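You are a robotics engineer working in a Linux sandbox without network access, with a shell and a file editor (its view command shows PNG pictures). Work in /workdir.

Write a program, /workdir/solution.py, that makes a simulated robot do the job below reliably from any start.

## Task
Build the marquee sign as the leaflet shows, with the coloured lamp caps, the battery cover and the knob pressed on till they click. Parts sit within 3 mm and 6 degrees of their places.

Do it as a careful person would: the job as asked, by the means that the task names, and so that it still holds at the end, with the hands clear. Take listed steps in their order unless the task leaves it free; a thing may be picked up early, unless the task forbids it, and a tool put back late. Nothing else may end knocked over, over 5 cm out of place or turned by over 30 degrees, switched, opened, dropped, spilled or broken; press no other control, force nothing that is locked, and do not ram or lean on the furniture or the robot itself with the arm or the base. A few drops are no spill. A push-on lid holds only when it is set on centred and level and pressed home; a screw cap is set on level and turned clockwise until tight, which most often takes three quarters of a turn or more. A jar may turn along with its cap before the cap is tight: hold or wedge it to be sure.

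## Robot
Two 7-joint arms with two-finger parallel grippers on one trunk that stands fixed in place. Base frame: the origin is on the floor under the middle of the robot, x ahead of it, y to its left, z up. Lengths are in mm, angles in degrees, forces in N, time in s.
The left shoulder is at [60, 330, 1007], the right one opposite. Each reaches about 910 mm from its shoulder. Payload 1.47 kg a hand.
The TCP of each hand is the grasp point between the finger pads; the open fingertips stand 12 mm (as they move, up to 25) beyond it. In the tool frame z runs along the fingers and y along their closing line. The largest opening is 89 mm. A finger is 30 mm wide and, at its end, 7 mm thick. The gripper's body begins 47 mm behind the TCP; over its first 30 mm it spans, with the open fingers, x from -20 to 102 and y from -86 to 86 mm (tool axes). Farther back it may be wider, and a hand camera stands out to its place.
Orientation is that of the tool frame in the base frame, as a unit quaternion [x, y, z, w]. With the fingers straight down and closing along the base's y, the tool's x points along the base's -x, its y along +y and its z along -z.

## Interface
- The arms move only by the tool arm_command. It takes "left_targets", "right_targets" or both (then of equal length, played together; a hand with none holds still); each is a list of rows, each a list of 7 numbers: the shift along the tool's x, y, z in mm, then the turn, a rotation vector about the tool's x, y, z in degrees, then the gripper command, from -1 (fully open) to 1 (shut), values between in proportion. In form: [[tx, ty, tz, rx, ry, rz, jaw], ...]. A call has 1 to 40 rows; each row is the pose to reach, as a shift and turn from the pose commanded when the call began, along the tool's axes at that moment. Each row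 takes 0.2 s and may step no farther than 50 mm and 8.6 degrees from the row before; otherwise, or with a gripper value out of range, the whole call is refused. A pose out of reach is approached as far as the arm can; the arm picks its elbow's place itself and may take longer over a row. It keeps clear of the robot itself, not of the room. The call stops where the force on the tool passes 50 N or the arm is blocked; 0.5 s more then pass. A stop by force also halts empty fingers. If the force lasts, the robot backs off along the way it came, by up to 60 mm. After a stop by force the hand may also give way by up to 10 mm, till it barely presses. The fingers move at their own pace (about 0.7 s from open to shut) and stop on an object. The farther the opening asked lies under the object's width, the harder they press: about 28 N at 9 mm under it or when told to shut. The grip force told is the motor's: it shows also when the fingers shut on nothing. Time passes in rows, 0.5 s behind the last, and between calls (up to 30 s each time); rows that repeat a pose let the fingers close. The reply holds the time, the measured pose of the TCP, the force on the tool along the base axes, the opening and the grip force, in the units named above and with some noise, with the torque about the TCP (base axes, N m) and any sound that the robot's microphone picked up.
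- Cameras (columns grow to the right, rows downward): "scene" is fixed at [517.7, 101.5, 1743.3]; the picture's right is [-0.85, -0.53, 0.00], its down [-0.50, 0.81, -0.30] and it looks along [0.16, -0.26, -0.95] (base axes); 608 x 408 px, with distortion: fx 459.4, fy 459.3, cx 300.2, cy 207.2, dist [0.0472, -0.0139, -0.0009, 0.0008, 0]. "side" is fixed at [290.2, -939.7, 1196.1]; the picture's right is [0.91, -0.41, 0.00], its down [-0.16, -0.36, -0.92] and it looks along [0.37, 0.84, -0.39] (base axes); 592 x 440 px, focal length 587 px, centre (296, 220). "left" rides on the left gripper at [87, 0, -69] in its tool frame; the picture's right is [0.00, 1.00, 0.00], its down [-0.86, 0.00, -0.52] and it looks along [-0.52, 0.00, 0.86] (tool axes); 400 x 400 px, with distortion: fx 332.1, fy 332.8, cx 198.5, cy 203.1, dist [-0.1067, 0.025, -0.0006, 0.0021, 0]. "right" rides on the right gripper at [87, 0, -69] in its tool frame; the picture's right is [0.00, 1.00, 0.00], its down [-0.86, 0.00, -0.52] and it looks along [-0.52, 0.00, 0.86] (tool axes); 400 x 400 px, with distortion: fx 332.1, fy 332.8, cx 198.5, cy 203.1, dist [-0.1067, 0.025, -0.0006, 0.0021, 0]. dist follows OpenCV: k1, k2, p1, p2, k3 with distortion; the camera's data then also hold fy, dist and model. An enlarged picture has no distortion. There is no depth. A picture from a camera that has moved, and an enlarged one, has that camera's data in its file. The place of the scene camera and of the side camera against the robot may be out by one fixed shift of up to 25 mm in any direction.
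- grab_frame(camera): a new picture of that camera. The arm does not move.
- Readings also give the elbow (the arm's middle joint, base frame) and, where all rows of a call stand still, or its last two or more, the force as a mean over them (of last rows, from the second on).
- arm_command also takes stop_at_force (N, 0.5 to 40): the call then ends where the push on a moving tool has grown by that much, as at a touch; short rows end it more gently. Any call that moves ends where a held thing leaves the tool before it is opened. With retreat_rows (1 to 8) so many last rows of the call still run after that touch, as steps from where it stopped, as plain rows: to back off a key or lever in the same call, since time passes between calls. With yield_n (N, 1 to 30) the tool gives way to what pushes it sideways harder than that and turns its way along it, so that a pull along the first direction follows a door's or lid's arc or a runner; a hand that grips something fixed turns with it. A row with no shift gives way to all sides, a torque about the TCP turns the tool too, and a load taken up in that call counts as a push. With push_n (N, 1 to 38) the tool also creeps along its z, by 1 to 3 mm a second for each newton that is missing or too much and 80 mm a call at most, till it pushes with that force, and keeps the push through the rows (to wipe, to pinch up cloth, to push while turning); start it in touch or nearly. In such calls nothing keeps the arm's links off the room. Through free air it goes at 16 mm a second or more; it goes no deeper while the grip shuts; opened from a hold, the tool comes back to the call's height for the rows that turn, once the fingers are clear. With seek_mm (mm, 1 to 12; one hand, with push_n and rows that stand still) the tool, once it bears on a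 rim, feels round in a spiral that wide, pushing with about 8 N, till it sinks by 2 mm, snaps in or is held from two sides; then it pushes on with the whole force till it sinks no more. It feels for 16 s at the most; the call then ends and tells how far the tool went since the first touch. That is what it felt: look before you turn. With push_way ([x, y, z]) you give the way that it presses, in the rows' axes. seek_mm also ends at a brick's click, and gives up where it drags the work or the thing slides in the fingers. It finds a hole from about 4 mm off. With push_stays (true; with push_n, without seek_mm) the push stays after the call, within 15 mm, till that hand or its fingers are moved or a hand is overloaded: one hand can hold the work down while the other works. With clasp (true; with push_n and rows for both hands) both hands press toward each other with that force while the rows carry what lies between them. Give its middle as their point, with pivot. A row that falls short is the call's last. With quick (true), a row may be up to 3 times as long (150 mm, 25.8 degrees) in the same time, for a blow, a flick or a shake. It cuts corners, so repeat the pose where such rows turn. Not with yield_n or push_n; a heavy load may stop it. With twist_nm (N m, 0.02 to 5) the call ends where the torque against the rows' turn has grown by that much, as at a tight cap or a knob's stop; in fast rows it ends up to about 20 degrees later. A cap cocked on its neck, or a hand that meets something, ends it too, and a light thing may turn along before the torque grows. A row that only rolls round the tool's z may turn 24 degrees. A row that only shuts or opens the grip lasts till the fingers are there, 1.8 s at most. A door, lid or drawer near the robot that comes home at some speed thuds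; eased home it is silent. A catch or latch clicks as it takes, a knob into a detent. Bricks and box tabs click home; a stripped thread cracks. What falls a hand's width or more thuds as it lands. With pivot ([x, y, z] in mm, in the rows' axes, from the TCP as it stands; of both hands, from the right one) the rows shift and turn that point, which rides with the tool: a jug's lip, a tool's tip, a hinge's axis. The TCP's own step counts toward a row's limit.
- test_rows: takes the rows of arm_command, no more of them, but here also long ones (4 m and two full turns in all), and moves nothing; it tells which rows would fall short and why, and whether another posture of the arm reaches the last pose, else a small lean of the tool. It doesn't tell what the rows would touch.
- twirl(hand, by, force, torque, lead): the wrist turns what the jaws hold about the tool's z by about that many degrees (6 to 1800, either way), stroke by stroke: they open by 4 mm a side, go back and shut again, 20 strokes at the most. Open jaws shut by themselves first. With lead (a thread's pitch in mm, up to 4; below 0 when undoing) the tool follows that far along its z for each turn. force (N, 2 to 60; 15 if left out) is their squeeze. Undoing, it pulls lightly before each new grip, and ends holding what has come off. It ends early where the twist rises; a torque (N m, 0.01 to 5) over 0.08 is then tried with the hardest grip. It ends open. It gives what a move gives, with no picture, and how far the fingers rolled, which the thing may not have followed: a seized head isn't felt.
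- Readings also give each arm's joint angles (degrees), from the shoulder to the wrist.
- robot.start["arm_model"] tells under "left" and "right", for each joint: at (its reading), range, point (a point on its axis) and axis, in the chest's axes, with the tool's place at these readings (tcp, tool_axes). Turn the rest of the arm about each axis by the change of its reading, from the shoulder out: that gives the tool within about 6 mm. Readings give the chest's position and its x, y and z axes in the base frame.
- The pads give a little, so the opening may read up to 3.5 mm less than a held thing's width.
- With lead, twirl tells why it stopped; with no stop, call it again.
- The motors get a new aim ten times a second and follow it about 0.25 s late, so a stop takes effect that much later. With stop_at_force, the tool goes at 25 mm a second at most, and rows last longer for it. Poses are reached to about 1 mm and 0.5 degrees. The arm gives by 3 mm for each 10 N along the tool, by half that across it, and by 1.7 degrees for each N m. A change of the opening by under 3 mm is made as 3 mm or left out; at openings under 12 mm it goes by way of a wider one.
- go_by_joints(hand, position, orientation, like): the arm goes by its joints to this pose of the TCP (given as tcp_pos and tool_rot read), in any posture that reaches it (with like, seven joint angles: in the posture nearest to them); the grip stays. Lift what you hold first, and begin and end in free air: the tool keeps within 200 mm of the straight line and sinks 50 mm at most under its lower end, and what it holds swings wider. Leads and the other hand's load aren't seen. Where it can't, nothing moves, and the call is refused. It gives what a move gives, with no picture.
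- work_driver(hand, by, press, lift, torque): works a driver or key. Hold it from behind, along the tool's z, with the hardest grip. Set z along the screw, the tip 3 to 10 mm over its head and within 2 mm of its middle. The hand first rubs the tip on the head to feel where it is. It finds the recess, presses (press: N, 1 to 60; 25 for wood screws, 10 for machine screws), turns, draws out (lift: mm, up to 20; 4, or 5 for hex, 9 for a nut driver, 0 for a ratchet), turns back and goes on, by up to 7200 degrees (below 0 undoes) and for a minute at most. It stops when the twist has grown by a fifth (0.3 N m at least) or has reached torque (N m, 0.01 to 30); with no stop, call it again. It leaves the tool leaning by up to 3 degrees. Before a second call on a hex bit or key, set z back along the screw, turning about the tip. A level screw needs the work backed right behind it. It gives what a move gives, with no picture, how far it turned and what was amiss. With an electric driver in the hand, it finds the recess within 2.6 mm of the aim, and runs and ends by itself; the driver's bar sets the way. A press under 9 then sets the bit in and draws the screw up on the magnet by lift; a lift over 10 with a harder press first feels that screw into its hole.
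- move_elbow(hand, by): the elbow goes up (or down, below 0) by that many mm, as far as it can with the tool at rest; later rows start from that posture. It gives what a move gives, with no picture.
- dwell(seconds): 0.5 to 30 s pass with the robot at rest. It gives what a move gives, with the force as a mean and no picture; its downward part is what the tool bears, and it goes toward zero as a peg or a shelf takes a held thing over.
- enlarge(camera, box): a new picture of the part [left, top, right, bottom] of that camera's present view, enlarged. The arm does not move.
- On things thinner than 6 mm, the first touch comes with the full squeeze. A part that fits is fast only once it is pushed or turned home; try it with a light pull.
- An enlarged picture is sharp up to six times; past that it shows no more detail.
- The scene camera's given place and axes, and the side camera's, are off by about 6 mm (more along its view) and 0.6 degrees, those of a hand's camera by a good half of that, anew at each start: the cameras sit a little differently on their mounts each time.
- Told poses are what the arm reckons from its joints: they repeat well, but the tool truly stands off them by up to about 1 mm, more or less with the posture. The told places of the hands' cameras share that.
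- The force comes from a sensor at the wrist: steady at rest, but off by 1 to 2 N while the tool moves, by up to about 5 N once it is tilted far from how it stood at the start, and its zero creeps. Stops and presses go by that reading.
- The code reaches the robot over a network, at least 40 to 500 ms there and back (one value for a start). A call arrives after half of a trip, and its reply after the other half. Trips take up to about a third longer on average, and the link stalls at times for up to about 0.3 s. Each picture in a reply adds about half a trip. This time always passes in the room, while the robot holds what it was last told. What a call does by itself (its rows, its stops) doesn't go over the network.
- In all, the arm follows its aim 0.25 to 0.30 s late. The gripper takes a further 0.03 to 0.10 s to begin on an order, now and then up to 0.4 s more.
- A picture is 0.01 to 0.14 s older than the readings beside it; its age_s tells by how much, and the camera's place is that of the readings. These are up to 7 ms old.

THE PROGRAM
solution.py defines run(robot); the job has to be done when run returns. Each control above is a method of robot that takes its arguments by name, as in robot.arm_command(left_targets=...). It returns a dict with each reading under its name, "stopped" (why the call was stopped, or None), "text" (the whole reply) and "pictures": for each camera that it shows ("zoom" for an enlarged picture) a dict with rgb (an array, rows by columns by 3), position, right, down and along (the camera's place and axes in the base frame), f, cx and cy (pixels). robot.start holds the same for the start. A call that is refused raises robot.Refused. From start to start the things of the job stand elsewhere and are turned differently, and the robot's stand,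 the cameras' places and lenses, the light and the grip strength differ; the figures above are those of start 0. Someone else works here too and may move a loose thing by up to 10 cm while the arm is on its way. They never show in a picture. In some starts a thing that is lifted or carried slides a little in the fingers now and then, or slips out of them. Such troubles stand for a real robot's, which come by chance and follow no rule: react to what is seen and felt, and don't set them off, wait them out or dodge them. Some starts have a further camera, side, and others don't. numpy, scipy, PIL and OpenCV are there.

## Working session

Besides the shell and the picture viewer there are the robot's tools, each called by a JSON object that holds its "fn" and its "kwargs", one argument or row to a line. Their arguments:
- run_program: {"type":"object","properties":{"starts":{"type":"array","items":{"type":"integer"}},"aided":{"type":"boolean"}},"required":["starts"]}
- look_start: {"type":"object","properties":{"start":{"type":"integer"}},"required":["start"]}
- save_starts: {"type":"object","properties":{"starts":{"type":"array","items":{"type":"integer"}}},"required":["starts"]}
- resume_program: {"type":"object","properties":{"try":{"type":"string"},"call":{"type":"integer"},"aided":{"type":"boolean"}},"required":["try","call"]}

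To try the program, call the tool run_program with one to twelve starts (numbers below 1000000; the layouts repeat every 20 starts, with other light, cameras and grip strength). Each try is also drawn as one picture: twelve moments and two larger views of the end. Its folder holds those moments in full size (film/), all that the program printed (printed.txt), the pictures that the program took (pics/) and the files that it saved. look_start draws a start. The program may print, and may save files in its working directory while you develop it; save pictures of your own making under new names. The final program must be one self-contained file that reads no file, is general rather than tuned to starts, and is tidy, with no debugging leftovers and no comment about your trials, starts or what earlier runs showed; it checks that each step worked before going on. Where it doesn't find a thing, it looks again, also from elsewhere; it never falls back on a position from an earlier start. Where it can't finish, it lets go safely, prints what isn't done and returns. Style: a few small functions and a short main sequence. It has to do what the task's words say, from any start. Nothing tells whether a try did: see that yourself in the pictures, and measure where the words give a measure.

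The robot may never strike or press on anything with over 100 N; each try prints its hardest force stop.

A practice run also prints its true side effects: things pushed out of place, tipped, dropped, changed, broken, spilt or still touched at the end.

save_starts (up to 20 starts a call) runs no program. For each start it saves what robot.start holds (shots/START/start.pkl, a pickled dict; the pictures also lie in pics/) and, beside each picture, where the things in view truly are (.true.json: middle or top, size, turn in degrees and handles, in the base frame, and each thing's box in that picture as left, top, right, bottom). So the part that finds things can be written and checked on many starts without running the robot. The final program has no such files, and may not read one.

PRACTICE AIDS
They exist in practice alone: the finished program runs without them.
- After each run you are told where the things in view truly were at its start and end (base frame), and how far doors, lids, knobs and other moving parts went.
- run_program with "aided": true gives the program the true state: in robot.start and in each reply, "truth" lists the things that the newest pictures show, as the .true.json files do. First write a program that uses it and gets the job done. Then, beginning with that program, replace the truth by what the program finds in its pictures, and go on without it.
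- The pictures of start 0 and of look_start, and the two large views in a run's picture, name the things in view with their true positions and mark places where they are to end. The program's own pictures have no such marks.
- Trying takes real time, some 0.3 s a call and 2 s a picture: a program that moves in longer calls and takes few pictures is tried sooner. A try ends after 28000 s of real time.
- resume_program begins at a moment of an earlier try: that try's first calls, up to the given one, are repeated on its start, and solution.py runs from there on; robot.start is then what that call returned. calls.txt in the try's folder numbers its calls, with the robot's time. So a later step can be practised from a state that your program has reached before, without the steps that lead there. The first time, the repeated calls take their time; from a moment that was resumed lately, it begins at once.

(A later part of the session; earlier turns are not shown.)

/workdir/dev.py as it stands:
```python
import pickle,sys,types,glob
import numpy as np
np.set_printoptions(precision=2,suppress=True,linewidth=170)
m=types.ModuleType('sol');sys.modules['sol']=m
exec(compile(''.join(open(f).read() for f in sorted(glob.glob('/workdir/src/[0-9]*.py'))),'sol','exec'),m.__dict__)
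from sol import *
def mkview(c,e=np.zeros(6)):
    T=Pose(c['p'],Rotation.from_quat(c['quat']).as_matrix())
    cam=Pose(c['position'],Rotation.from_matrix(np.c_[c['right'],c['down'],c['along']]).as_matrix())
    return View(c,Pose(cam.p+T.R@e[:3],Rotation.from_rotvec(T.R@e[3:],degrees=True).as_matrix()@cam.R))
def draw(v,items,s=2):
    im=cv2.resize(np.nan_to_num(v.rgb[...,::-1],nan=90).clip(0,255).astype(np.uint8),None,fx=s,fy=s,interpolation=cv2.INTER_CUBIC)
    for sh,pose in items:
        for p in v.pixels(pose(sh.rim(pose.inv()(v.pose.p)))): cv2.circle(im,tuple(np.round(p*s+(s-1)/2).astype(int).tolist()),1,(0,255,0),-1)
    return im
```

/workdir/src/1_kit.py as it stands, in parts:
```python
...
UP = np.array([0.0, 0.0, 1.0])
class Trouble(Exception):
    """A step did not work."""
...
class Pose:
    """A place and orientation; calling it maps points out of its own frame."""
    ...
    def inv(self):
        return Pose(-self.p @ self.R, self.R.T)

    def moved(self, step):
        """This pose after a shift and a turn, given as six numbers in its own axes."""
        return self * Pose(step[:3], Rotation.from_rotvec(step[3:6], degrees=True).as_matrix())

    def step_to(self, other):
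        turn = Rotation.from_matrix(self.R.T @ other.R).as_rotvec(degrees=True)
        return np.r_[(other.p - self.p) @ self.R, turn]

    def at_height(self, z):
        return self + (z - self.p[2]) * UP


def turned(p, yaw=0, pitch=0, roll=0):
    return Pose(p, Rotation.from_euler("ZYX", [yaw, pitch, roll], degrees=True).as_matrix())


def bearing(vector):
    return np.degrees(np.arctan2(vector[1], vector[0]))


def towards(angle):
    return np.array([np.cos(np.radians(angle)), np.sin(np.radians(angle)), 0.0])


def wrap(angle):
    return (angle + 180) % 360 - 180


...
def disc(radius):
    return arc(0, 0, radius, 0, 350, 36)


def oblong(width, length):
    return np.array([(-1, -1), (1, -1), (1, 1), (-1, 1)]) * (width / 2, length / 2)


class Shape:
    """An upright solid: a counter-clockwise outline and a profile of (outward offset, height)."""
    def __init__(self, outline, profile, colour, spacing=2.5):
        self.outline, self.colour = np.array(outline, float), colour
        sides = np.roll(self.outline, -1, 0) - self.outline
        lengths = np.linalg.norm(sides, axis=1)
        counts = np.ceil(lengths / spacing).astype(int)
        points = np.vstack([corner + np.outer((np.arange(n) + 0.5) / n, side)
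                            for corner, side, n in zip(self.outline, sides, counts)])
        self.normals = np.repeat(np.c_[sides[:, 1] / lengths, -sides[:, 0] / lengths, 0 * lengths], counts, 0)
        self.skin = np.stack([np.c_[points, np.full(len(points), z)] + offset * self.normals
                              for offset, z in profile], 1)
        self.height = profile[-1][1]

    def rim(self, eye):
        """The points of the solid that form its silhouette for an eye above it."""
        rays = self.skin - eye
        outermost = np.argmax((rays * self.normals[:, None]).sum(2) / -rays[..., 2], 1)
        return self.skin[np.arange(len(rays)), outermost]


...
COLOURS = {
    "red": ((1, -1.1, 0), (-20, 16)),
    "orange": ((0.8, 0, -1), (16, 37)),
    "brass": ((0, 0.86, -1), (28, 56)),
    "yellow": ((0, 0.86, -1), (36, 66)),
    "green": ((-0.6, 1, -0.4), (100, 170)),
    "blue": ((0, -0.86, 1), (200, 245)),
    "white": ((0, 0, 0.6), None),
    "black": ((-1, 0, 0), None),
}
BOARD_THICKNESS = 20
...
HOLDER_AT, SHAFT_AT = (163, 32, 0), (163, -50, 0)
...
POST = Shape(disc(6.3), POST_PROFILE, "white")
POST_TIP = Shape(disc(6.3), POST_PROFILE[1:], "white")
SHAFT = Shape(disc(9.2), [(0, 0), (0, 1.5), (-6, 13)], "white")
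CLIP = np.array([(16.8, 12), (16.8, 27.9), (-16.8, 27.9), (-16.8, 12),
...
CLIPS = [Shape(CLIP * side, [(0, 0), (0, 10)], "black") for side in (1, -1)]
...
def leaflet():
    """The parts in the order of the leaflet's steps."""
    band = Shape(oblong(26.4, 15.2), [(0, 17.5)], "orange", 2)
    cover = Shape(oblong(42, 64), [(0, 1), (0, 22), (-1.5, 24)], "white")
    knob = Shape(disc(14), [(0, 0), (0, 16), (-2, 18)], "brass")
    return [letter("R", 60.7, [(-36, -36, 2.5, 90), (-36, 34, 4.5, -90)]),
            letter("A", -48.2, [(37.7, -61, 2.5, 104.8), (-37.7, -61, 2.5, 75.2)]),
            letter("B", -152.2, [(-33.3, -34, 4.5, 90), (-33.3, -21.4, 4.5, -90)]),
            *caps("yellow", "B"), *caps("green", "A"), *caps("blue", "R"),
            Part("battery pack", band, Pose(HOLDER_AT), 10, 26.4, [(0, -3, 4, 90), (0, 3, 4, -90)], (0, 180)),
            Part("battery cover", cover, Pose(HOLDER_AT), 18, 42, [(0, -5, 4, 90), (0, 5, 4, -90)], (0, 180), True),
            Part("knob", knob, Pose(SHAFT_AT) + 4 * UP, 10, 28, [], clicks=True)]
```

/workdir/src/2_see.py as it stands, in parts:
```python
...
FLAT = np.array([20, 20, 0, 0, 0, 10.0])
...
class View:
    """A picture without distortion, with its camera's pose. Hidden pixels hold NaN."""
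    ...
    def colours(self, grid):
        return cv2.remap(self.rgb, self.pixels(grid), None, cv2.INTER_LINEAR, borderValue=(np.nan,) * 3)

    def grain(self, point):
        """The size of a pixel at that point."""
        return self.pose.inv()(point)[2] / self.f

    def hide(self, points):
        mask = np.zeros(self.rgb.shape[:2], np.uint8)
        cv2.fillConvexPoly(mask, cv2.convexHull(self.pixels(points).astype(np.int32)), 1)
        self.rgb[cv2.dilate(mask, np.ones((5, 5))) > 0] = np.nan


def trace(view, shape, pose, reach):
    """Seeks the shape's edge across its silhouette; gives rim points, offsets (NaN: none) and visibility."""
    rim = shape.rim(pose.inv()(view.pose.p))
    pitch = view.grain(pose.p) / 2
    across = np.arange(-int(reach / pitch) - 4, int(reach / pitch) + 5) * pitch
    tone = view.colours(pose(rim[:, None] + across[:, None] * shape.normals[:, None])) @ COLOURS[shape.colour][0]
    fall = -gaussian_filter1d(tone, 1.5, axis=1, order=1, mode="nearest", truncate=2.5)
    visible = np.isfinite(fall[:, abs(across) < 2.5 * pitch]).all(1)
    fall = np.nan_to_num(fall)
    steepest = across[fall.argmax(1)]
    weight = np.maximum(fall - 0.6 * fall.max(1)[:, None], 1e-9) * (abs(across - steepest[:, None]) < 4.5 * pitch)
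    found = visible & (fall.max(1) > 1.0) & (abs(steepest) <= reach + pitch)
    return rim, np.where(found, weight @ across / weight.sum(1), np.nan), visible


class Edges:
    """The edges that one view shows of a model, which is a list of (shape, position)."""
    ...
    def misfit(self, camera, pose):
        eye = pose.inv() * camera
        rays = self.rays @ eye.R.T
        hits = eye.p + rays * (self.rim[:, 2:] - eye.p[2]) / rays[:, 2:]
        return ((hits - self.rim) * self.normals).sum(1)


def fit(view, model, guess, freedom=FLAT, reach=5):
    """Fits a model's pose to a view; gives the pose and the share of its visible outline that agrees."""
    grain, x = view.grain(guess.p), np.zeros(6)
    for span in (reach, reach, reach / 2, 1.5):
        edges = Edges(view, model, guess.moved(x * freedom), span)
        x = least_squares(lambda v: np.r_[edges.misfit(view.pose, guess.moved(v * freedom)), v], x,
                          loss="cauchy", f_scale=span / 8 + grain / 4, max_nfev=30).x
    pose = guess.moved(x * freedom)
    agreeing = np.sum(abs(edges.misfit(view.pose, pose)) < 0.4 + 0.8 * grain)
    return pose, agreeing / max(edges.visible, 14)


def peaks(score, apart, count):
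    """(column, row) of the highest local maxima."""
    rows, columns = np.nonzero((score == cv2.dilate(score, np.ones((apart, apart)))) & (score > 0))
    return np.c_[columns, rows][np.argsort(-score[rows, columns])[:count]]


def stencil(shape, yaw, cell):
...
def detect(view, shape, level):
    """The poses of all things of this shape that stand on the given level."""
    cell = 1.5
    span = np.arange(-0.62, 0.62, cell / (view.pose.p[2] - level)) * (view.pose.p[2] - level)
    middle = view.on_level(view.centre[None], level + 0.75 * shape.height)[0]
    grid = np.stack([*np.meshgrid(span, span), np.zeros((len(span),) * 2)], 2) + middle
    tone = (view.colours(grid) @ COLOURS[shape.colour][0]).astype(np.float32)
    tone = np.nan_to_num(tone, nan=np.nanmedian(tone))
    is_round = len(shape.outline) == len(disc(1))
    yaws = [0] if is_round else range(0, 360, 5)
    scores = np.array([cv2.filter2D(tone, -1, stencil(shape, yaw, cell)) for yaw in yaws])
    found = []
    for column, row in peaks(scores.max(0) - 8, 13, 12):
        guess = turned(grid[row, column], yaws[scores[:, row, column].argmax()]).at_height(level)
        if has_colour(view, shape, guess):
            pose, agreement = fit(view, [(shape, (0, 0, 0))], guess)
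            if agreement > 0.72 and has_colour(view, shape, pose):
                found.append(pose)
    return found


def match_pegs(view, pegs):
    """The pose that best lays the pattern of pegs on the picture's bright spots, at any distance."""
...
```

View /workdir/v/a.jpg

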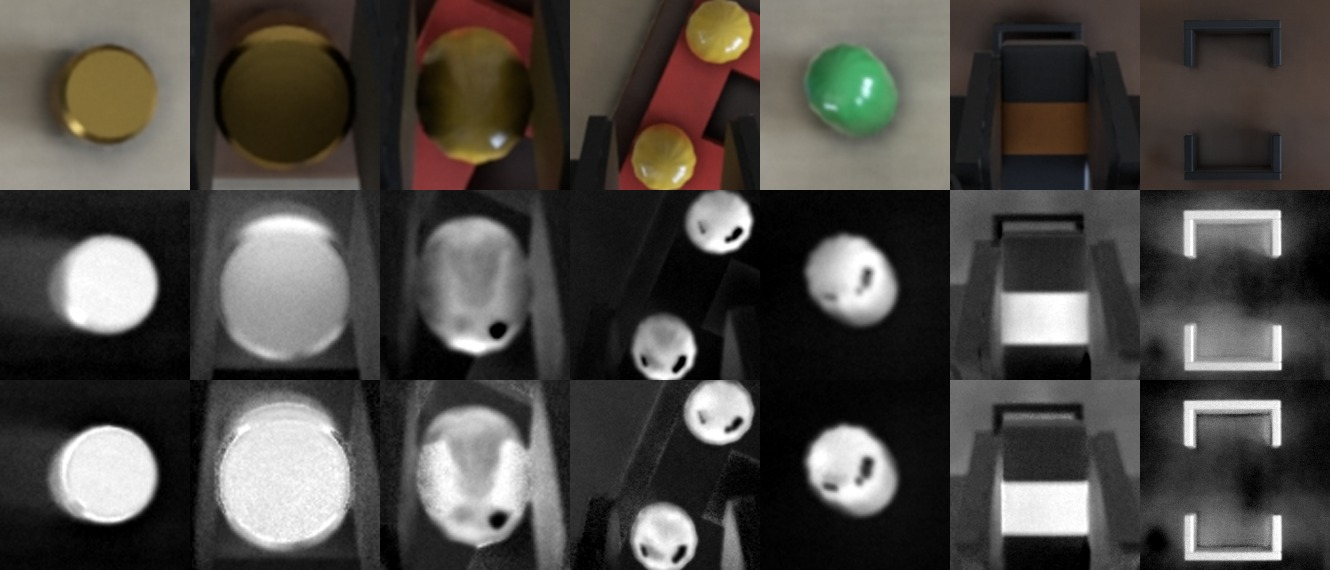

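```bash
cd /workdir; python3 - <<'EOF'
import re
s=open('src/1_kit.py').read()
s=s.replace('''"black": ((-1, 0, 0), None)''','''"black": ((-1, 0, 1), None)''')
s=s.replace('''SHAFT = Shape(disc(9.2), [(0, 0), (0, 1.5), (-6, 13)], "white")''','''SHAFT = Shape(disc(9.1), [(0, 1.5)], "white")''')
s=s.replace('''"green": ((-0.6, 1, -0.4)''','''"green": ((-0.7, 1.1, -0.4)''')
s=s.replace("[(0, 1), (0, 22), (-1.5, 24)]","[(0, 2), (0, 23), (-1.5, 24.5)]")
open('src/1_kit.py','w').write(s)
s=open('src/2_see.py').read()
s=s.replace('''    def grain(self, point):''','''    def tone(self, grid, colour):
        """How strongly the colour shows at each point of a grid; for all but white, whatever the shading."""
        rgb = self.colours(grid)
        return rgb @ COLOURS[colour][0] * (1 if colour == "white" else 100 / (rgb.mean(2) + 20))

    def grain(self, point):''')
s=s.replace("view.colours(pose(rim[:, None] + across[:, None] * shape.normals[:, None])) @ COLOURS[shape.colour][0]","view.tone(pose(rim[:, None] + across[:, None] * shape.normals[:, None]), shape.colour)")
s=s.replace("(view.colours(grid) @ COLOURS[shape.colour][0]).astype(np.float32)","view.tone(grid, shape.colour).astype(np.float32)")
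open('src/2_see.py','w').write(s)
EOF
python3 t1.py | cut -c1-200
cat > src/3_arm.py <<'EOF'
# ---------------------------------------------------------------- moving

LEAN = 31                            # at this lean a hand's camera looks straight down
EDGE = np.array([-15, 0, 24.7])      # the lowest edge of the leaning fingers, in the tool frame
CAMERA = np.array([87, 0, -69.0])
OPEN = 89


def leaning(point, heading, lean=LEAN, by=EDGE):
    """The tool pose that leans toward the heading and has its point `by` at the given point."""
    return turned(point, heading, -lean, 180) * Pose(-by)


def finger_room(tool, opening, obstacles):
    """The least distance from the fingers to any of the points."""
    x, y, z = tool.inv()(obstacles).T
    thickness = np.interp(EDGE[2] - z, [17, 18, 40, 56, 72], [6.5, 12, 14, 26, 45])
    return np.max([abs(x) - 15, abs(y) - opening / 2 - thickness, z - EDGE[2]], 0).min()


class Arm:
    def __init__(self, robot, hand):
        self.robot, self.hand = robot, hand
        self.side = 1 if hand == "left" else -1
        self.shoulder = np.add(robot.start["chest position"], robot.start["arm_model"][hand]["point"][0])
        self.opening, self.clicks, self.mount_error = OPEN, 0, np.zeros(6)
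        self.read(robot.start)
        self.aim = self.pose

    def read(self, reply):
        position, turn, force, self.width = (reply[f"{self.hand}_{name}"]
                                             for name in ("tcp_pos", "tool_rot", "contact_force", "grip_width"))
        self.pose, self.force = Pose(position, Rotation.from_quat(turn).as_matrix()), np.array(force)
        self.clicks += any(sound in str(reply.get("heard")) for sound in ("snap", "click"))
        return reply["stopped"]

    def spare_reach(self, tool):
        shoulder = tool.inv()(self.shoulder)
        return 640 - np.hypot(np.hypot(*shoulder[:2]) - 76, shoulder[2] + 247)

    def heading_to(self, point):
        return bearing(point - self.shoulder)

    def play(self, path, **options):
        """Runs through the poses, one a row, and keeps track of the commanded pose. Tells why it stopped."""
        jaw = 1 - 2 * self.opening / OPEN
        rows = [[*map(float, self.aim.step_to(pose)), float(jaw)] for pose in path]
        stopped = self.read(self.robot.arm_command(**{self.hand + "_targets": rows}, **options))
        self.aim = self.pose if stopped else path[-1]
        return stopped

    def line(self, target, stride):
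        step = self.aim.step_to(target)
        count = min(40, 1 + int(max(np.linalg.norm(step[:3]) / stride, np.linalg.norm(step[3:]) / 7)))
        return [self.aim.moved(step * k / count) for k in range(1, count + 1)]

    def go(self, target, stride=40):
        """Moves through free air."""
        stopped = self.play(self.line(target, stride))
        if stopped:
            raise Trouble(stopped)
        error = self.aim.step_to(self.pose)
        self.aim = self.aim.moved(error * (1 if np.linalg.norm(error) > 2.5 else 0.45))

    def settle(self, target, within=0.4):
        """Moves to a pose and repeats that till the coarse steps of the joints land close to it."""
        for _ in range(5):
            self.go(target)
            if np.linalg.norm((self.pose.p - target.p) * (1, 1, 0.3)) < within:
                break

    def lower(self, depth, force=3, stride=2):
        """Goes straight down till it touches something; tells whether it did."""
        target = self.aim + -depth * UP
        touched = self.play(self.line(target, stride), stop_at_force=force)
        if touched:
            self.aim = target.at_height(self.pose.p[2])
        return bool(touched)

    def rise(self, z):
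        if self.aim.p[2] < z - 2:
            self.go(self.aim.at_height(z), 20)

    def travel(self, target, z):
        """Goes to the target by a way that keeps the TCP above z till it is over it."""
        self.rise(z)
        self.go(target.at_height(max(z, target.p[2])))
        if target.p[2] < z:
            self.go(target, 20)

    def grip(self, opening):
        if opening != self.opening:
            self.opening = opening
            self.play([self.aim] * 2)

    def park(self):
        """Takes the rest posture: to the side, elbow up, camera outward."""
        rest = leaning(self.shoulder + (440, 110 * self.side, -20), 0)
        self.read(self.robot.go_by_joints(hand=self.hand, position=rest.p.tolist(), like=[0, 0, 0, 130, 0, 15, 0],
                                          orientation=Rotation.from_matrix(rest.R).as_quat().tolist()))
        self.aim = self.pose

    def vantage(self, point, distance, heading=None, lean=LEAN):
        """A pose in reach from which the camera looks at the point."""
        heading = self.heading_to(point) if heading is None else heading
        tool = leaning(point, heading, lean, CAMERA + distance * np.array([-0.518, 0, 0.855]))
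        while self.spare_reach(tool) < 0:
            tool = tool + -5 * towards(self.heading_to(tool.p))
        return tool

    def look(self):
        """A view from the hand's camera, with the fingers hidden."""
        picture = self.robot.grab_frame(camera=self.hand)["pictures"][self.hand]
        axes = Rotation.from_matrix(np.c_[picture["right"], picture["down"], picture["along"]]).as_matrix()
        view = View(picture, Pose(picture["position"], axes).moved(self.mount_error))
        tip = np.interp(self.width, [0, 45, 60, 89], [25.5, 24.5, 22.5, 13])
        for side in (1, -1):
            for sections in ([(tip, 7), (tip - 19, 12), (tip - 40, 14)], [(tip - 40, 14), (tip - 60, 30)]):
                view.hide(self.pose([(x, side * (self.width / 2 + y), z)
                                     for z, thickness in sections for x, y in product((-15, 15), (0, thickness))]))
        return view

    def press(self):
        """From a touch, pushes straight down, harder and harder till a click is heard, and lets up."""
        start, rest, clicks = self.aim, self.force, self.clicks
        back = -0.2 * towards(self.heading_to(start.p))
        for _ in range(16):
            push = self.force - rest
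            if self.clicks > clicks or push[2] > 41 or self.pose.p[2] < start.p[2] - 12:
                break
            relief = np.clip(0.3 * push, -1.5, 1.5) * (1, 1, 0)
            if self.play(self.line(self.aim + (back - UP) * (5 if push[2] < 28 else 3) + relief, 3)):
                break
        self.play(self.line(start + 3 * UP, 15))


EOF
cat > src/4_job.py <<'EOF'
# ---------------------------------------------------------------- the job

ORIGIN = (0, 0, 0)


class Bench:
    """The two arms, and what is known of the board and the parts."""

    def __init__(self, robot):
        self.arms = [Arm(robot, "right"), Arm(robot, "left")]
        self.arm = self.arms[0]
        self.parts = leaflet()
        self.board = None
        self.loose = []

    @property
    def table(self):
        return self.board.p[2] - BOARD_THICKNESS

    @property
    def clear(self):
        """The height of the TCP at which a held part passes over everything."""
        return self.board.p[2] + 85

    def use(self, arm):
        if arm is not self.arm:
            self.arm.rise(self.arm.shoulder[2] - 110)
            self.arm.park()
            self.arm = arm
        return arm

    def look_at(self, point, distance, heading=None, lean=LEAN):
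        self.arm.travel(self.arm.vantage(point, distance, heading, lean), self.clear)
        return self.arm.look()

    def fittings(self):
        """What shows of the board's pegs and fittings by now, as a model."""
        home = [part for part in self.parts if part.home]
        model = [(part.shape, part.seat.p) for part in home if part.clicks]
        bare = [(POST_TIP if any(part.name == "letter " + name for part in home) else POST, (x, y, 0))
                for name in POSTS for x, y in POSTS[name]]
        bare += [(SHAFT, SHAFT_AT)] + [(clip, HOLDER_AT) for clip in CLIPS]
        return model + [(shape, np.array(at)) for shape, at in bare
                        if all(np.hypot(*(part.seat.p - at)[:2]) > 1 for part in home)]

    def obstacles(self, but):
        """Points on everything that the fingers have to miss, except for the thing at `but`."""
        things = self.loose + [(part.shape, self.board * part.seat) for part in self.parts if part.home]
        things += [(shape, self.board * Pose(at)) for shape, at in self.fittings()]
        things += [(Shape(oblong(424, 176), [(0, 0)], "black", 5), self.board)]
        return np.vstack([pose(shape.skin.reshape(-1, 3)) for shape, pose in things
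                          if np.hypot(*(pose.p - but)[:2]) > 10])


def find_board(bench):
    """Scans the table from high up till the pattern of the board's pegs is seen."""
    model = bench.fittings()
    pegs = np.array([at + UP * shape.skin[0, [0, -1], 2].mean() for shape, at in model if at[0] < 120])
    for x, y in product((660, 780, 520), (-150, 100, -400, 350)):
        arm = bench.use(bench.arms[y > 200]) if bench.arm.opening else bench.arm
        arm.travel(arm.vantage(np.array([x, y, arm.shoulder[2] - 250]), 390), arm.shoulder[2] - 110)
        view = arm.look()
        guess = match_pegs(view, pegs)
        if guess:
            pose, agreement = fit(view, model, guess, FLAT + (0, 0, 20, 0, 0, 0))
            if agreement > 0.55:
                bench.board = pose.at_height(bench.board.p[2]) if bench.board else pose
                return
    raise Trouble("the back board is not to be seen")


def calibrate(bench, arm):
    """Finds how the arm's camera sits on its mount, from several views of the posts."""
    bench.use(arm)
    model = [(shape, at) for shape, at in bench.fittings() if shape is POST]
    target = min(bench.board([(-130, -10, 15), (35, 0, 15)]), key=lambda p: np.linalg.norm(p - arm.shoulder))
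    sightings = []
    for distance, turn, lean in ((300, 0, LEAN), (190, -35, LEAN), (200, 0, 15), (190, 35, LEAN), (190, 0, 46)):
        view = bench.look_at(target, distance, arm.heading_to(target) + turn, lean)
        rough = fit(view, model, bench.board, reach=10)[0]
        pose, agreement = fit(view, model, rough, FLAT + (0, 0, 5, 0, 0, 0))
        if agreement < 0.6:
            raise Trouble("the posts are not where they were")
        sightings.append((view.pose, Edges(view, model, pose, 1.5)))

    def misfits(x):
        board = bench.board.moved(np.r_[x[6:9], 0, 0, x[9]])
        errors = [edges.misfit(camera.moved(x[:6]) + sway, board)
                  for (camera, edges), sway in zip(sightings, x[10:].reshape(-1, 3))]
        return np.concatenate([*errors, x[:3] / 8, x[3:6] / 1, x[10:] * 1.2])

    x = least_squares(misfits, np.zeros(10 + 3 * len(sightings)), loss="soft_l1", f_scale=0.4).x
    if abs(x[10:]).max() > 2:
        raise Trouble("the views of the posts disagree")
    arm.mount_error += x[:6]
    bench.board = bench.board.moved(np.r_[x[6:9], 0, 0, x[9]])


def note_loose(bench, view, shape):
    """Notes the loose things of that shape that the view shows, and gives their poses."""
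    found = [pose for pose in detect(view, shape, bench.table)
             if not np.all(abs(bench.board.inv()(pose.p)[:2]) < (212, 88))]
    bench.loose = [(s, old) for s, old in bench.loose if all(np.linalg.norm(old.p - new.p) > 15 or s is not shape for new in found)]
    bench.loose += [(shape, pose) for pose in found]
    return found


def survey(bench, part):
    """Looks over the table around the board till a thing of the part's kind is known."""
    shapes = list(dict.fromkeys(other.shape for other in bench.parts if not other.home))
    for x, y in ((220, -110), (-30, -160), (-270, -110), (0, 60), (430, -30), (-450, -30)):
        if any(shape is part.shape for shape, _ in bench.loose):
            break
        view = bench.look_at(bench.board((x, y, 0)), 360)
        for shape in shapes:
            note_loose(bench, view, shape)


def find(bench, part):
    """The pose of a loose thing of the part's kind, from close by."""
    for _ in range(8):
        survey(bench, part)
        known = [entry for entry in bench.loose if entry[0] is part.shape]
        if not known:
            break
        entry = min(known, key=lambda e: np.linalg.norm(e[1].p - bench.board(part.seat.p)))
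        bench.loose.remove(entry)
        spot = entry[1].p
        if bench.arm.spare_reach(leaning(spot + 100 * UP, bench.arm.heading_to(spot))) < 0:
            bench.use(min(bench.arms, key=lambda arm: np.linalg.norm(spot - arm.shoulder)))
        bench.arm.rise(bench.clear)
        bench.arm.opening = OPEN
        found = note_loose(bench, bench.look_at(spot, 215), part.shape)
        if found:
            return min(found, key=lambda pose: np.linalg.norm(pose.p - spot))
    raise Trouble("it is not to be seen")


def holds(part, lean):
    """The tool poses, in the part's frame, in which it can be gripped."""
    grips = part.grips or [(*(1.5 * UP - 2 * towards(a)), a) for a in range(0, 360, 10)]
    return [leaning(grip[:3], grip[3], lean) for grip in grips]


def ease(bench, arm, tool, opening, obstacles):
    """How well the arm can take this pose; far below zero where it cannot."""
    reach = min(arm.spare_reach(tool), arm.spare_reach(tool.at_height(bench.clear)))
    twist = abs(wrap(bearing(tool.R[:, 0]) - arm.heading_to(tool.p)))
    return 20 * min(reach, 0) + 10 * min(finger_room(tool, opening, obstacles) - 4, 0) - twist ** 2 / 100


def best_seat(bench, arm, part, hold):
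    """The part's pose on the board that is easiest to reach with that hold, and its ease."""
    obstacles = bench.obstacles(bench.board(part.seat.p))
    seats = [part.seat * turned(ORIGIN, turn) for turn in (part.turns if part.grips else range(0, 360, 10))]
    if part.name.startswith("letter"):
        obstacles = obstacles[:1] - 100 * UP
    return max(((seat, ease(bench, arm, bench.board * seat * hold, part.width + 6, obstacles)) for seat in seats),
               key=lambda option: option[1])


def plan(bench, part, pose):
    """Chooses the arm, its hold on the part, and the part's turn on its seat."""
    options, obstacles = [], bench.obstacles(pose.p)
    for arm, lean in product(bench.arms, (LEAN, 42)):
        ranked = sorted(((ease(bench, arm, pose * hold, part.width + 10, obstacles), hold) for hold in holds(part, lean)),
                        key=lambda option: -option[0])
        for pick_ease, hold in ranked[:2]:
            seat, seat_ease = best_seat(bench, arm, part, hold)
            options.append((pick_ease + seat_ease - 3 * abs(lean - LEAN) - 20 * (arm is not bench.arm), arm, hold, seat))
    score, arm, hold, seat = max(options, key=lambda option: option[0])
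    if score < -300:
        raise Trouble("it is out of reach")
    return arm, hold, seat


def check_hold(arm, part):
    if abs(arm.width - part.width) > 4:
        raise Trouble(f"the fingers are {arm.width:.0f} mm apart")


def pick(bench, part, pose, hold):
    """Grips the part and lifts it; gives its pose in the tool frame."""
    arm = bench.arm
    above = (part.shape.height + 6) * UP
    arm.opening = part.width + 9
    arm.travel(pose * hold + above, bench.clear)
    pose, agreement = fit(arm.look(), [(part.shape, ORIGIN)], pose)
    if agreement < 0.6:
        raise Trouble("it is no longer where it was seen")
    arm.settle(pose * hold + above, 0.6)
    if arm.lower(above[2], 4, 4):
        if arm.pose.p[2] > (pose * hold).p[2] + 3:
            raise Trouble("the fingers met something")
        arm.go(arm.aim + UP)
    arm.grip(0)
    check_hold(arm, part)
    held = arm.pose.inv() * pose
    arm.rise(bench.clear)
    check_hold(arm, part)
    return Pose(held.p * (1, 0, 1) + hold.inv().p * (0, 1, 0), hold.inv().R)


def see_held(arm, view, part, held):
    """The part's pose in the tool frame, as the view shows it."""
    pose, agreement = fit(view, [(part.shape, ORIGIN)], arm.pose * held, FLAT * (1, 1, 1, 1, 1, bool(part.grips)))
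    if agreement < 0.5:
        raise Trouble("it has shifted in the fingers")
    return arm.pose.inv() * pose


def carry(bench, part, held, seat):
    """Brings the part over its seat, after a look at both; gives its pose in the tool frame."""
    arm = bench.arm
    for _ in range(3):
        tool = bench.board * seat * held.inv()
        arm.travel(tool.at_height(bench.clear + 15) + -35 * towards(bearing(tool.R[:, 0])), bench.clear)
        check_hold(arm, part)
        view = arm.look()
        held = see_held(arm, view, part, held)
        view.hide((arm.pose * held)(part.shape.skin.reshape(-1, 3)))
        board, agreement = fit(view, bench.fittings(), bench.board)
        if agreement > 0.6:
            bench.board = board
            arm.settle(board * seat * held.inv() + (part.entry + 20) * UP, 2)
            held = see_held(arm, arm.look(), part, held)
            arm.settle(board * seat * held.inv() + (part.entry + 4) * UP)
            return held
        find_board(bench)
    raise Trouble("its seat is not to be seen")


def set_down(bench, part, held, seat):
    """Lowers the part onto its seat, feeling around in small circles where it catches."""
    arm = bench.arm
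    home = (bench.board * seat * held.inv()).p[2]
    for radius in (0.8, 1.5, 2.2, 3, None):
        arm.lower(arm.aim.p[2] - home + 4)
        check_hold(arm, part)
        if arm.pose.p[2] - home < (8 if part.entry > 20 else 3.5):
            return
        if radius:
            centre = arm.aim + -3.5 * UP
            arm.play([centre] + [centre + radius * towards(a) for a in range(0, 400, 36)] + [centre])
            arm.play([centre.at_height(arm.pose.p[2])])
    raise Trouble("it does not go onto its seat")


def press_home(bench, part):
    """Presses on the middle of the part's top with the shut fingertips."""
    arm = bench.arm
    top = bench.board(part.seat.p + part.shape.height * UP)
    arm.rise(top[2] + 38)
    arm.grip(0)
    arm.settle(leaning(top + 8 * UP, arm.heading_to(top)), 0.7)
    if not arm.lower(12):
        raise Trouble("it is not on its seat")
    arm.press()


def fit_part(bench, part):
    pose = find(bench, part)
    arm, hold, seat = plan(bench, part, pose)
    bench.use(arm)
    held = carry(bench, part, pick(bench, part, pose, hold), seat)
    bench.loose = [entry for entry in bench.loose if entry[1] is not pose]
    clicks = arm.clicks
    set_down(bench, part, held, seat)
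    arm.grip(part.width + 6)
    if part.clicks and arm.clicks == clicks:
        press_home(bench, part)
        if arm.clicks == clicks:
            raise Trouble("it did not click")
    part.home = True


def run(robot):
    bench = Bench(robot)
    for arm in bench.arms:
        arm.park()
    find_board(bench)
    for arm in bench.arms[::-1]:
        calibrate(bench, arm)
    for part in bench.parts:
        try:
            fit_part(bench, part)
        except Trouble as trouble:
            print("TROUBLE", part.name, trouble)
            bench.arm.look()
            bench.arm.grip(part.width + 6)
            bench.arm.rise(bench.clear + 60)
            bench.arm.look()
    bench.arm.rise(bench.clear + 50)
    bench.arm.park()
EOF
cat > src/debug.py <<'EOF'


# ---- development logging
import pickle as _pk, time as _time
_S = dict(n=0, truth=[], views=[], t=0, out=[])
def _log(*a):
    _S["out"].append(f"[{_S['n']} {_S['t']:.0f}s] " + " ".join(str(x) for x in a))
def _r(x, d=1): return np.round(np.asarray(x, float), d).tolist()
def _ps(p): return f"{_r(p.p)} yaw {bearing(p.R[:, 0]):.1f} tilt {np.degrees(np.arccos(np.clip(abs(p.R[2, 2]), 0, 1))):.1f}"
def _near(p, d=25):
    return [(t["name"], t["centre"], t["yaw"], t["tilt"]) for t in _S["truth"] if np.hypot(*(np.array(t["centre"]) - p)[:2]) < d and abs(t["centre"][2] - p[2] - 10) < 22]
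class _Spy:
    def __init__(s, robot): s._r, s.start, s.Refused = robot, robot.start, robot.Refused
    def __getattr__(s, name):
        def call(**kw):
            r = getattr(s._r, name)(**kw); _S["n"] += 1; _S["t"] = r.get("t", _S["t"])
            if r.get("pictures"): _S["truth"] = r.get("truth", [])
            if r.get("heard"): _log("   heard", r["heard"], r.get("right_contact_force"))
            if r.get("stopped") and "as much as was asked" not in r["stopped"]: _log("   STOPPED", r["stopped"])
            extra = {k: v for k, v in r.items() if not k.startswith(("left_", "right_", "chest", "stopped", "left joints", "right joints")) and k not in ("text", "pictures", "truth", "t", "heard", "taken")}
            if extra: _log("   extra", extra)
            _S["last"] = r if "t" in r else _S.get("last")
            return r
        return call
def _wrap(owner, name, after):
    f = owner[name] if isinstance(owner, dict) else getattr(owner, name)
    def g(*a, **k):
        try: r = f(*a, **k)
        except Trouble as t:
            _log("  !!", name, t); raise
        after(r, *a, **k); return r
    owner.__setitem__(name, g) if isinstance(owner, dict) else setattr(owner, name, g)
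def _view(v, arm, *a, **k):
    _S["views"].append(dict(n=_S["n"], rgb=np.nan_to_num(v.rgb).round().clip(0, 255).astype(np.uint8), nan=np.packbits(np.isnan(v.rgb[..., 0])), cam=(v.pose.p, v.pose.R), f=v.f, c=v.centre, tool=(arm.pose.p, arm.pose.R), w=arm.width, truth=_S["truth"]))
_G = globals()
_wrap(Arm, "look", _view)
_wrap(Arm, "lower", lambda r, a, *x, **k: _log("   lower", r, _r(a.pose.p), _r(a.force), a.width))
_wrap(Arm, "press", lambda r, a, *x, **k: _log("   pressed", r, _r(_S["last"][a.hand + "_joint angles"], 0), "elbow z", _S["last"][a.hand + "_elbow"][2]))
_wrap(_G, "find_board", lambda r, b, *a: _log("board", _ps(b.board)))
_wrap(_G, "calibrate", lambda r, b, a: _log("calib", a.hand, _r(a.mount_error, 2), _ps(b.board)))
_wrap(_G, "find", lambda r, b, p: _log(p.name, "found", _ps(r), _near(r.p)))
_wrap(_G, "fit", lambda r, v, m, g, *a, **k: __import__("sys")._getframe(2).f_code.co_name != "detect" and _log("   fit", __import__("sys")._getframe(2).f_code.co_name, len(m), _ps(r[0]), f"ag {r[1]:.2f}", "d", _r(r[0].p - g.p), _near(r[0].p, 12) if len(m) == 1 else ""))
_wrap(_G, "set_down", lambda r, b, p, h, s: _log("   seated", _r((b.board * s).step_to(b.arm.pose * h))))
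_run, _print = run, print
def print(*a):
    _log("PRINT", *a); _print(*a)
def run(robot):
    _S.update(n=0, truth=[], views=[], t=0, out=[]); t0 = _time.time(); c0 = _time.process_time()
    try: _run(_Spy(robot))
    finally:
        _log(f"wall {_time.time() - t0:.0f} cpu {_time.process_time() - c0:.0f} views {len(_S['views'])}")
        open("log.txt", "w").write("\n".join(_S["out"]) + "\n"); _pk.dump(_S["views"], open("views.pkl", "wb"))
EOF
cat > mk.sh <<'EOF'
#!/bin/bash
cd /workdir; cat src/[0-9]*.py > solution.py; [ "$1" = final ] || cat src/debug.py >> solution.py; python3 -c "import solution"
EOF
chmod +x mk.sh; ./mk.sh; df -h . | tail -1
```

```text
20 board [ 762.9  -180.54  767.81] [ 763.24 -179.98  762.07] -90.03521560212893 0.9490740740740741 0.0690011978149414
22 board [ 672.36 -412.51  916.75] [ 673.7  -408.65  917.13] -147.72811320280306 0.16414141414141414 0.15978741645812988
24 board [ 762.93 -181.01  764.57] [ 762.96 -179.64  762.76] -90.04105146251509 0.9871794871794872 0.12087512016296387
26 board [ 762.71 -181.31  765.09] [ 763.26 -179.93  762.83] -90.00926126554063 0.9735576923076923 0.175520658493042
20 letter A [([627.8, 120.4], -90, 0.96)]
20 letter B [([796.0, 120.1], -90, 0.99)]
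20 yellow cap 5 [([571.2, -1.1], 0, 0.94), ([627.0, -31.9], 0, 0.92)]
20 blue cap 4 [([627.4, -91.1], 0, 0.83)]
2.679455041885376
22 letter R [([795.5, -483.3], -90, 0.95)]
22 yellow cap 5 [([570.8, -301.0], 0, 1.0), ([626.9, -210.8], 0, 1.0), ([579.4, -430.6], 0, 1.0)]
22 blue cap 4 [([627.2, -270.9], 0, 0.92), ([571.5, -361.1], 0, 0.78), ([570.8, -181.4], 0, 0.75)]
22 battery cover [([654.7, -521.3], 90, 0.94)]
2.8042192459106445
24 yellow cap 5 [([569.8, -121.3], 0, 0.92), ([625.6, -211.7], 0, 0.94), ([626.3, -30.6], 0, 1.0)]
24 blue cap 4 [([626.8, -90.7], 0, 0.83), ([627.4, -271.6], 0, 0.83)]
2.461826801300049
46 battery cover [([654.8, -520.8], 90, 0.99)]
46 knob [([580.0, -430.4], 0, 1.0)]
0.8931751251220703
48 yellow cap 5 [([570.9, -300.5], 0, 0.94)]
48 blue cap 4 [([570.7, -360.6], 0, 0.86)]
48 knob [([580.0, -430.3], 0, 0.81)]
1.0198032855987549
cap [ 0.   -0.91  0.12 -0.48] 0.21 {0.0: (39, -0.58), 13.0: (94, -0.55), 15.8: (24, -0.27)}
knob [ 0.05 -0.62  0.35 -0.22] 0.17 {0.0: (80, -0.3), 16.0: (120, -0.15)}
cover [ 0.05 -0.76 -0.1   0.05] 0.14 {2.0: (106, 0.07), 23.0: (211, 0.01)}
band [ 0.08 -0.71 -0.77  0.47] 0.15 {17.5: (207, 0.48)}
clips [-0.   -0.21 -0.   -0.07] 0.34 {0.0: (276, -0.17), 10.0: (255, 0.0)}
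shaft [-0.22  0.23  1.67 -0.06] 0.18 {1.5: (152, -0.04)}
posts [ 0.1   0.03 -0.02  0.01] 0.16 {0.0: (1727, 0.02), 15.4: (998, -0.03), 22.8: (660, 0.01)}
/dev/vda        252G  1.5G   80G   2% /
```

```bash
cd /workdir; python3 - <<'EOF'
s=open('src/2_see.py').read()
a=s.index('def fit(view');b=s.index('def peaks')
s=s[:a]+'''def fit(view, model, guess, freedom=FLAT, reach=5):
    """Fits a model's pose to a view; gives the pose and the share of its visible outline that agrees.

    Blur and gloss shift all edges a little in or out; the seventh unknown takes that up.
    """
    grain, x = view.grain(guess.p), np.zeros(7)

    def misfits(v):
        return edges.misfit(view.pose, guess.moved(v[:6] * freedom)) - np.tanh(v[6]) * (0.4 + grain)

    for span in (reach, reach, reach / 2, 2):
        edges = Edges(view, model, guess.moved(x[:6] * freedom), span)
        x = least_squares(lambda v: np.r_[misfits(v), v / 2], x, loss="cauchy", f_scale=span / 8 + grain / 4,
                          max_nfev=30).x
    return guess.moved(x[:6] * freedom), np.sum(abs(misfits(x)) < 0.4 + 0.7 * grain) / max(edges.visible, 14)


'''+s[b:]
open('src/2_see.py','w').write(s)
s=open('src/1_kit.py').read()
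s=s.replace("11.8","11.4").replace("[(0, 1.5)]","[(0, 2.5)]")
open('src/1_kit.py','w').write(s)
EOF
python3 t1.py | grep -vE "^[0-9]\.|board" | cut -c1-200
```

```text
20 letter A [([627.5, 120.4], -90, 0.98)]
20 letter B [([796.0, 120.1], -90, 0.99)]
20 yellow cap 5 [([627.5, -31.1], 31, 0.89), ([571.1, -1.2], 0, 0.89)]
20 blue cap 4 [([627.0, -91.5], 0, 0.69)]
20 knob [([571.9, -1.0], 0, 0.86), ([627.8, -31.2], 0, 0.86)]
22 letter R [([795.6, -483.3], -90, 0.94)]
22 yellow cap 5 [([570.7, -301.0], 0, 1.0), ([626.9, -210.8], 0, 1.0), ([579.3, -430.6], 7, 1.0)]
22 green cap 4 [([626.4, -330.8], 0, 1.0)]
22 blue cap 4 [([626.8, -270.9], 0, 1.0), ([570.7, -361.2], 0, 0.94), ([571.1, -180.4], -13, 0.83)]
22 battery pack [([660.5, -445.5], 90, 0.8)]
22 battery cover [([654.6, -521.4], 90, 0.92)]
22 knob [([579.7, -430.6], 0, 1.0), ([627.7, -210.6], 0, 0.75)]
24 yellow cap 5 [([625.9, -211.7], 1, 1.0), ([570.1, -121.5], 0, 0.97), ([626.3, -30.6], 0, 1.0)]
24 green cap 4 [([625.9, -150.9], 0, 0.92), ([570.4, -60.6], 0, 1.0), ([569.9, -241.5], 0, 1.0)]
24 blue cap 4 [([626.4, -90.7], 0, 0.92), ([626.5, -271.7], 0, 0.92), ([570.1, -181.4], 0, 1.0)]
24 knob [([626.9, -30.9], 0, 0.89), ([571.9, -121.0], 0, 0.72)]
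46 battery pack [([660.1, -446.0], 90, 0.82)]
46 battery cover [([654.8, -520.8], 90, 0.98)]
46 knob [([579.9, -430.4], 0, 0.97)]
48 yellow cap 5 [([570.9, -300.6], 0, 1.0)]
48 green cap 4 [([626.9, -330.7], 0, 0.86)]
48 blue cap 4 [([571.0, -360.7], 0, 1.0)]
48 battery pack [([660.0, -445.0], 90, 1.0)]
48 knob [([580.2, -430.7], 0, 0.89)]
cap [ 0.   -0.93  0.11 -0.08] 0.2 {0.0: (39, -0.19), 13.0: (94, -0.16), 15.8: (24, 0.13)}
knob [ 0.05 -0.62  0.35 -0.22] 0.17 {0.0: (80, -0.3), 16.0: (120, -0.15)}
cover [ 0.05 -0.76 -0.1   0.05] 0.14 {2.0: (106, 0.07), 23.0: (211, 0.01)}
band [ 0.08 -0.71 -0.77  0.47] 0.15 {17.5: (207, 0.48)}
clips [-0.   -0.21 -0.   -0.07] 0.34 {0.0: (276, -0.17), 10.0: (255, 0.0)}
shaft [-0.22  0.23  0.67 -0.06] 0.18 {2.5: (152, -0.08)}
posts [ 0.1   0.03 -0.02  0.01] 0.16 {0.0: (1727, 0.02), 15.4: (998, -0.03), 22.8: (660, 0.01)}
```

```bash
cd /workdir; python3 - <<'EOF'
s=open('src/2_see.py').read()
s=s.replace('''    grain, x = view.grain(guess.p), np.zeros(7)
''','''    grain, x = view.grain(guess.p), np.zeros(7)
    if len(model) == 1 and model[0][0].round:
        freedom = freedom * (1, 1, 1, 1, 1, 0)
''')
s=s.replace('''    is_round = len(shape.outline) == len(disc(1))
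    yaws = [0] if is_round else''','''    yaws = [0] if shape.round else''')
open('src/2_see.py','w').write(s)
s=open('src/1_kit.py').read()
s=s.replace('''        self.height = profile[-1][1]
''','''        self.height = profile[-1][1]
        self.round = len(sides) > 4 and np.ptp(np.linalg.norm(self.outline, axis=1)) < 0.1
''')
open('src/1_kit.py','w').write(s)
s=open('src/4_job.py').read()
s=s.replace(", FLAT * (1, 1, 1, 1, 1, bool(part.grips)))",")")
open('src/4_job.py','w').write(s)
EOF
./mk.sh
```

```text
(no output)
```

{"fn": "run_program", "kwargs": {
  "starts": [0],
  "aided": true
}}

```text
start 0: the program ran to its end; ended at 642 s after 552 calls; force stops 0; side effects: none; picture: runs/009_start0/film.png
truly, at the start (base frame, mm): walnut back board middle [763.0, -180.0, 766.0], turned -90.0 degrees; letter b middle [795.0, 119.0, 752.0], turned -90.0 degrees; letter a middle [627.0, 120.0, 752.0], turned -90.0 degrees; letter r middle [795.0, -484.0, 752.0], turned -90.0 degrees; battery pack middle [660.0, -445.0, 753.0], turned -90.0 degrees; yellow lamp cap middle [571.0, 0.0, 756.0], turned -90.0 degrees; yellow lamp cap middle [571.0, -300.0, 756.0], turned -90.0 degrees; yellow lamp cap middle [627.0, -210.0, 756.0], turned -90.0 degrees; yellow lamp cap middle [571.0, -120.0, 756.0], turned -90.0 degrees; yellow lamp cap middle [627.0, -30.0, 756.0], turned -90.0 degrees; green lamp cap middle [627.0, -330.0, 756.0], turned -90.0 degrees; green lamp cap middle [571.0, -240.0, 756.0], turned -90.0 degrees; green lamp cap middle [627.0, -150.0, 756.0], turned -90.0 degrees; green lamp cap middle [571.0, -60.0, 756.0], turned -90.0 degrees; blue lamp cap middle [571.0, -360.0, 756.0], turned -90.0 degrees; blue lamp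 cap middle [627.0, -270.0, 756.0], turned -90.0 degrees
truly, at the end (base frame, mm): walnut back board middle [763.0, -180.0, 766.0], turned -90.0 degrees; letter b middle [796.0, 119.0, 752.0], turned -90.0 degrees; letter a middle [633.0, 219.0, 752.0], turned -79.0 degrees; letter r middle [763.0, -240.0, 772.0], turned -90.0 degrees; battery pack middle [629.0, -159.0, 753.0], turned -73.0 degrees; yellow lamp cap middle [763.0, 6.0, 793.0], turned -90.0 degrees; yellow lamp cap middle [735.0, -60.0, 793.0], turned -71.0 degrees; yellow lamp cap middle [791.0, -56.0, 793.0], turned -81.0 degrees; yellow lamp cap middle [710.0, 6.0, 793.0], turned -81.0 degrees; yellow lamp cap middle [816.0, 6.0, 793.0], turned -80.0 degrees; green lamp cap middle [710.0, -166.0, 793.0], turned -59.0 degrees; green lamp cap middle [710.0, -96.0, 793.0], turned -71.0 degrees; green lamp cap middle [813.0, -131.0, 793.0], turned -100.0 degrees; green lamp cap middle [739.0, -131.0, 793.0], turned -101.0 degrees; blue lamp cap middle [710.0, -267.0, 793.0], turned -80.0 degrees; blue lamp cap middle [816.0, -204.0, 793.0], turned -82.0 degrees
TROUBLE letter A it is no longer where it was seen
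TROUBLE letter B stopped in row 4 (left hand): the held thing left the tool; the commanded pose is now the measured one
TROUBLE battery pack its seat is not to be seen
TROUBLE knob stopped in row 4 (right hand): the held thing left the tool; the commanded pose is now the measured one
```

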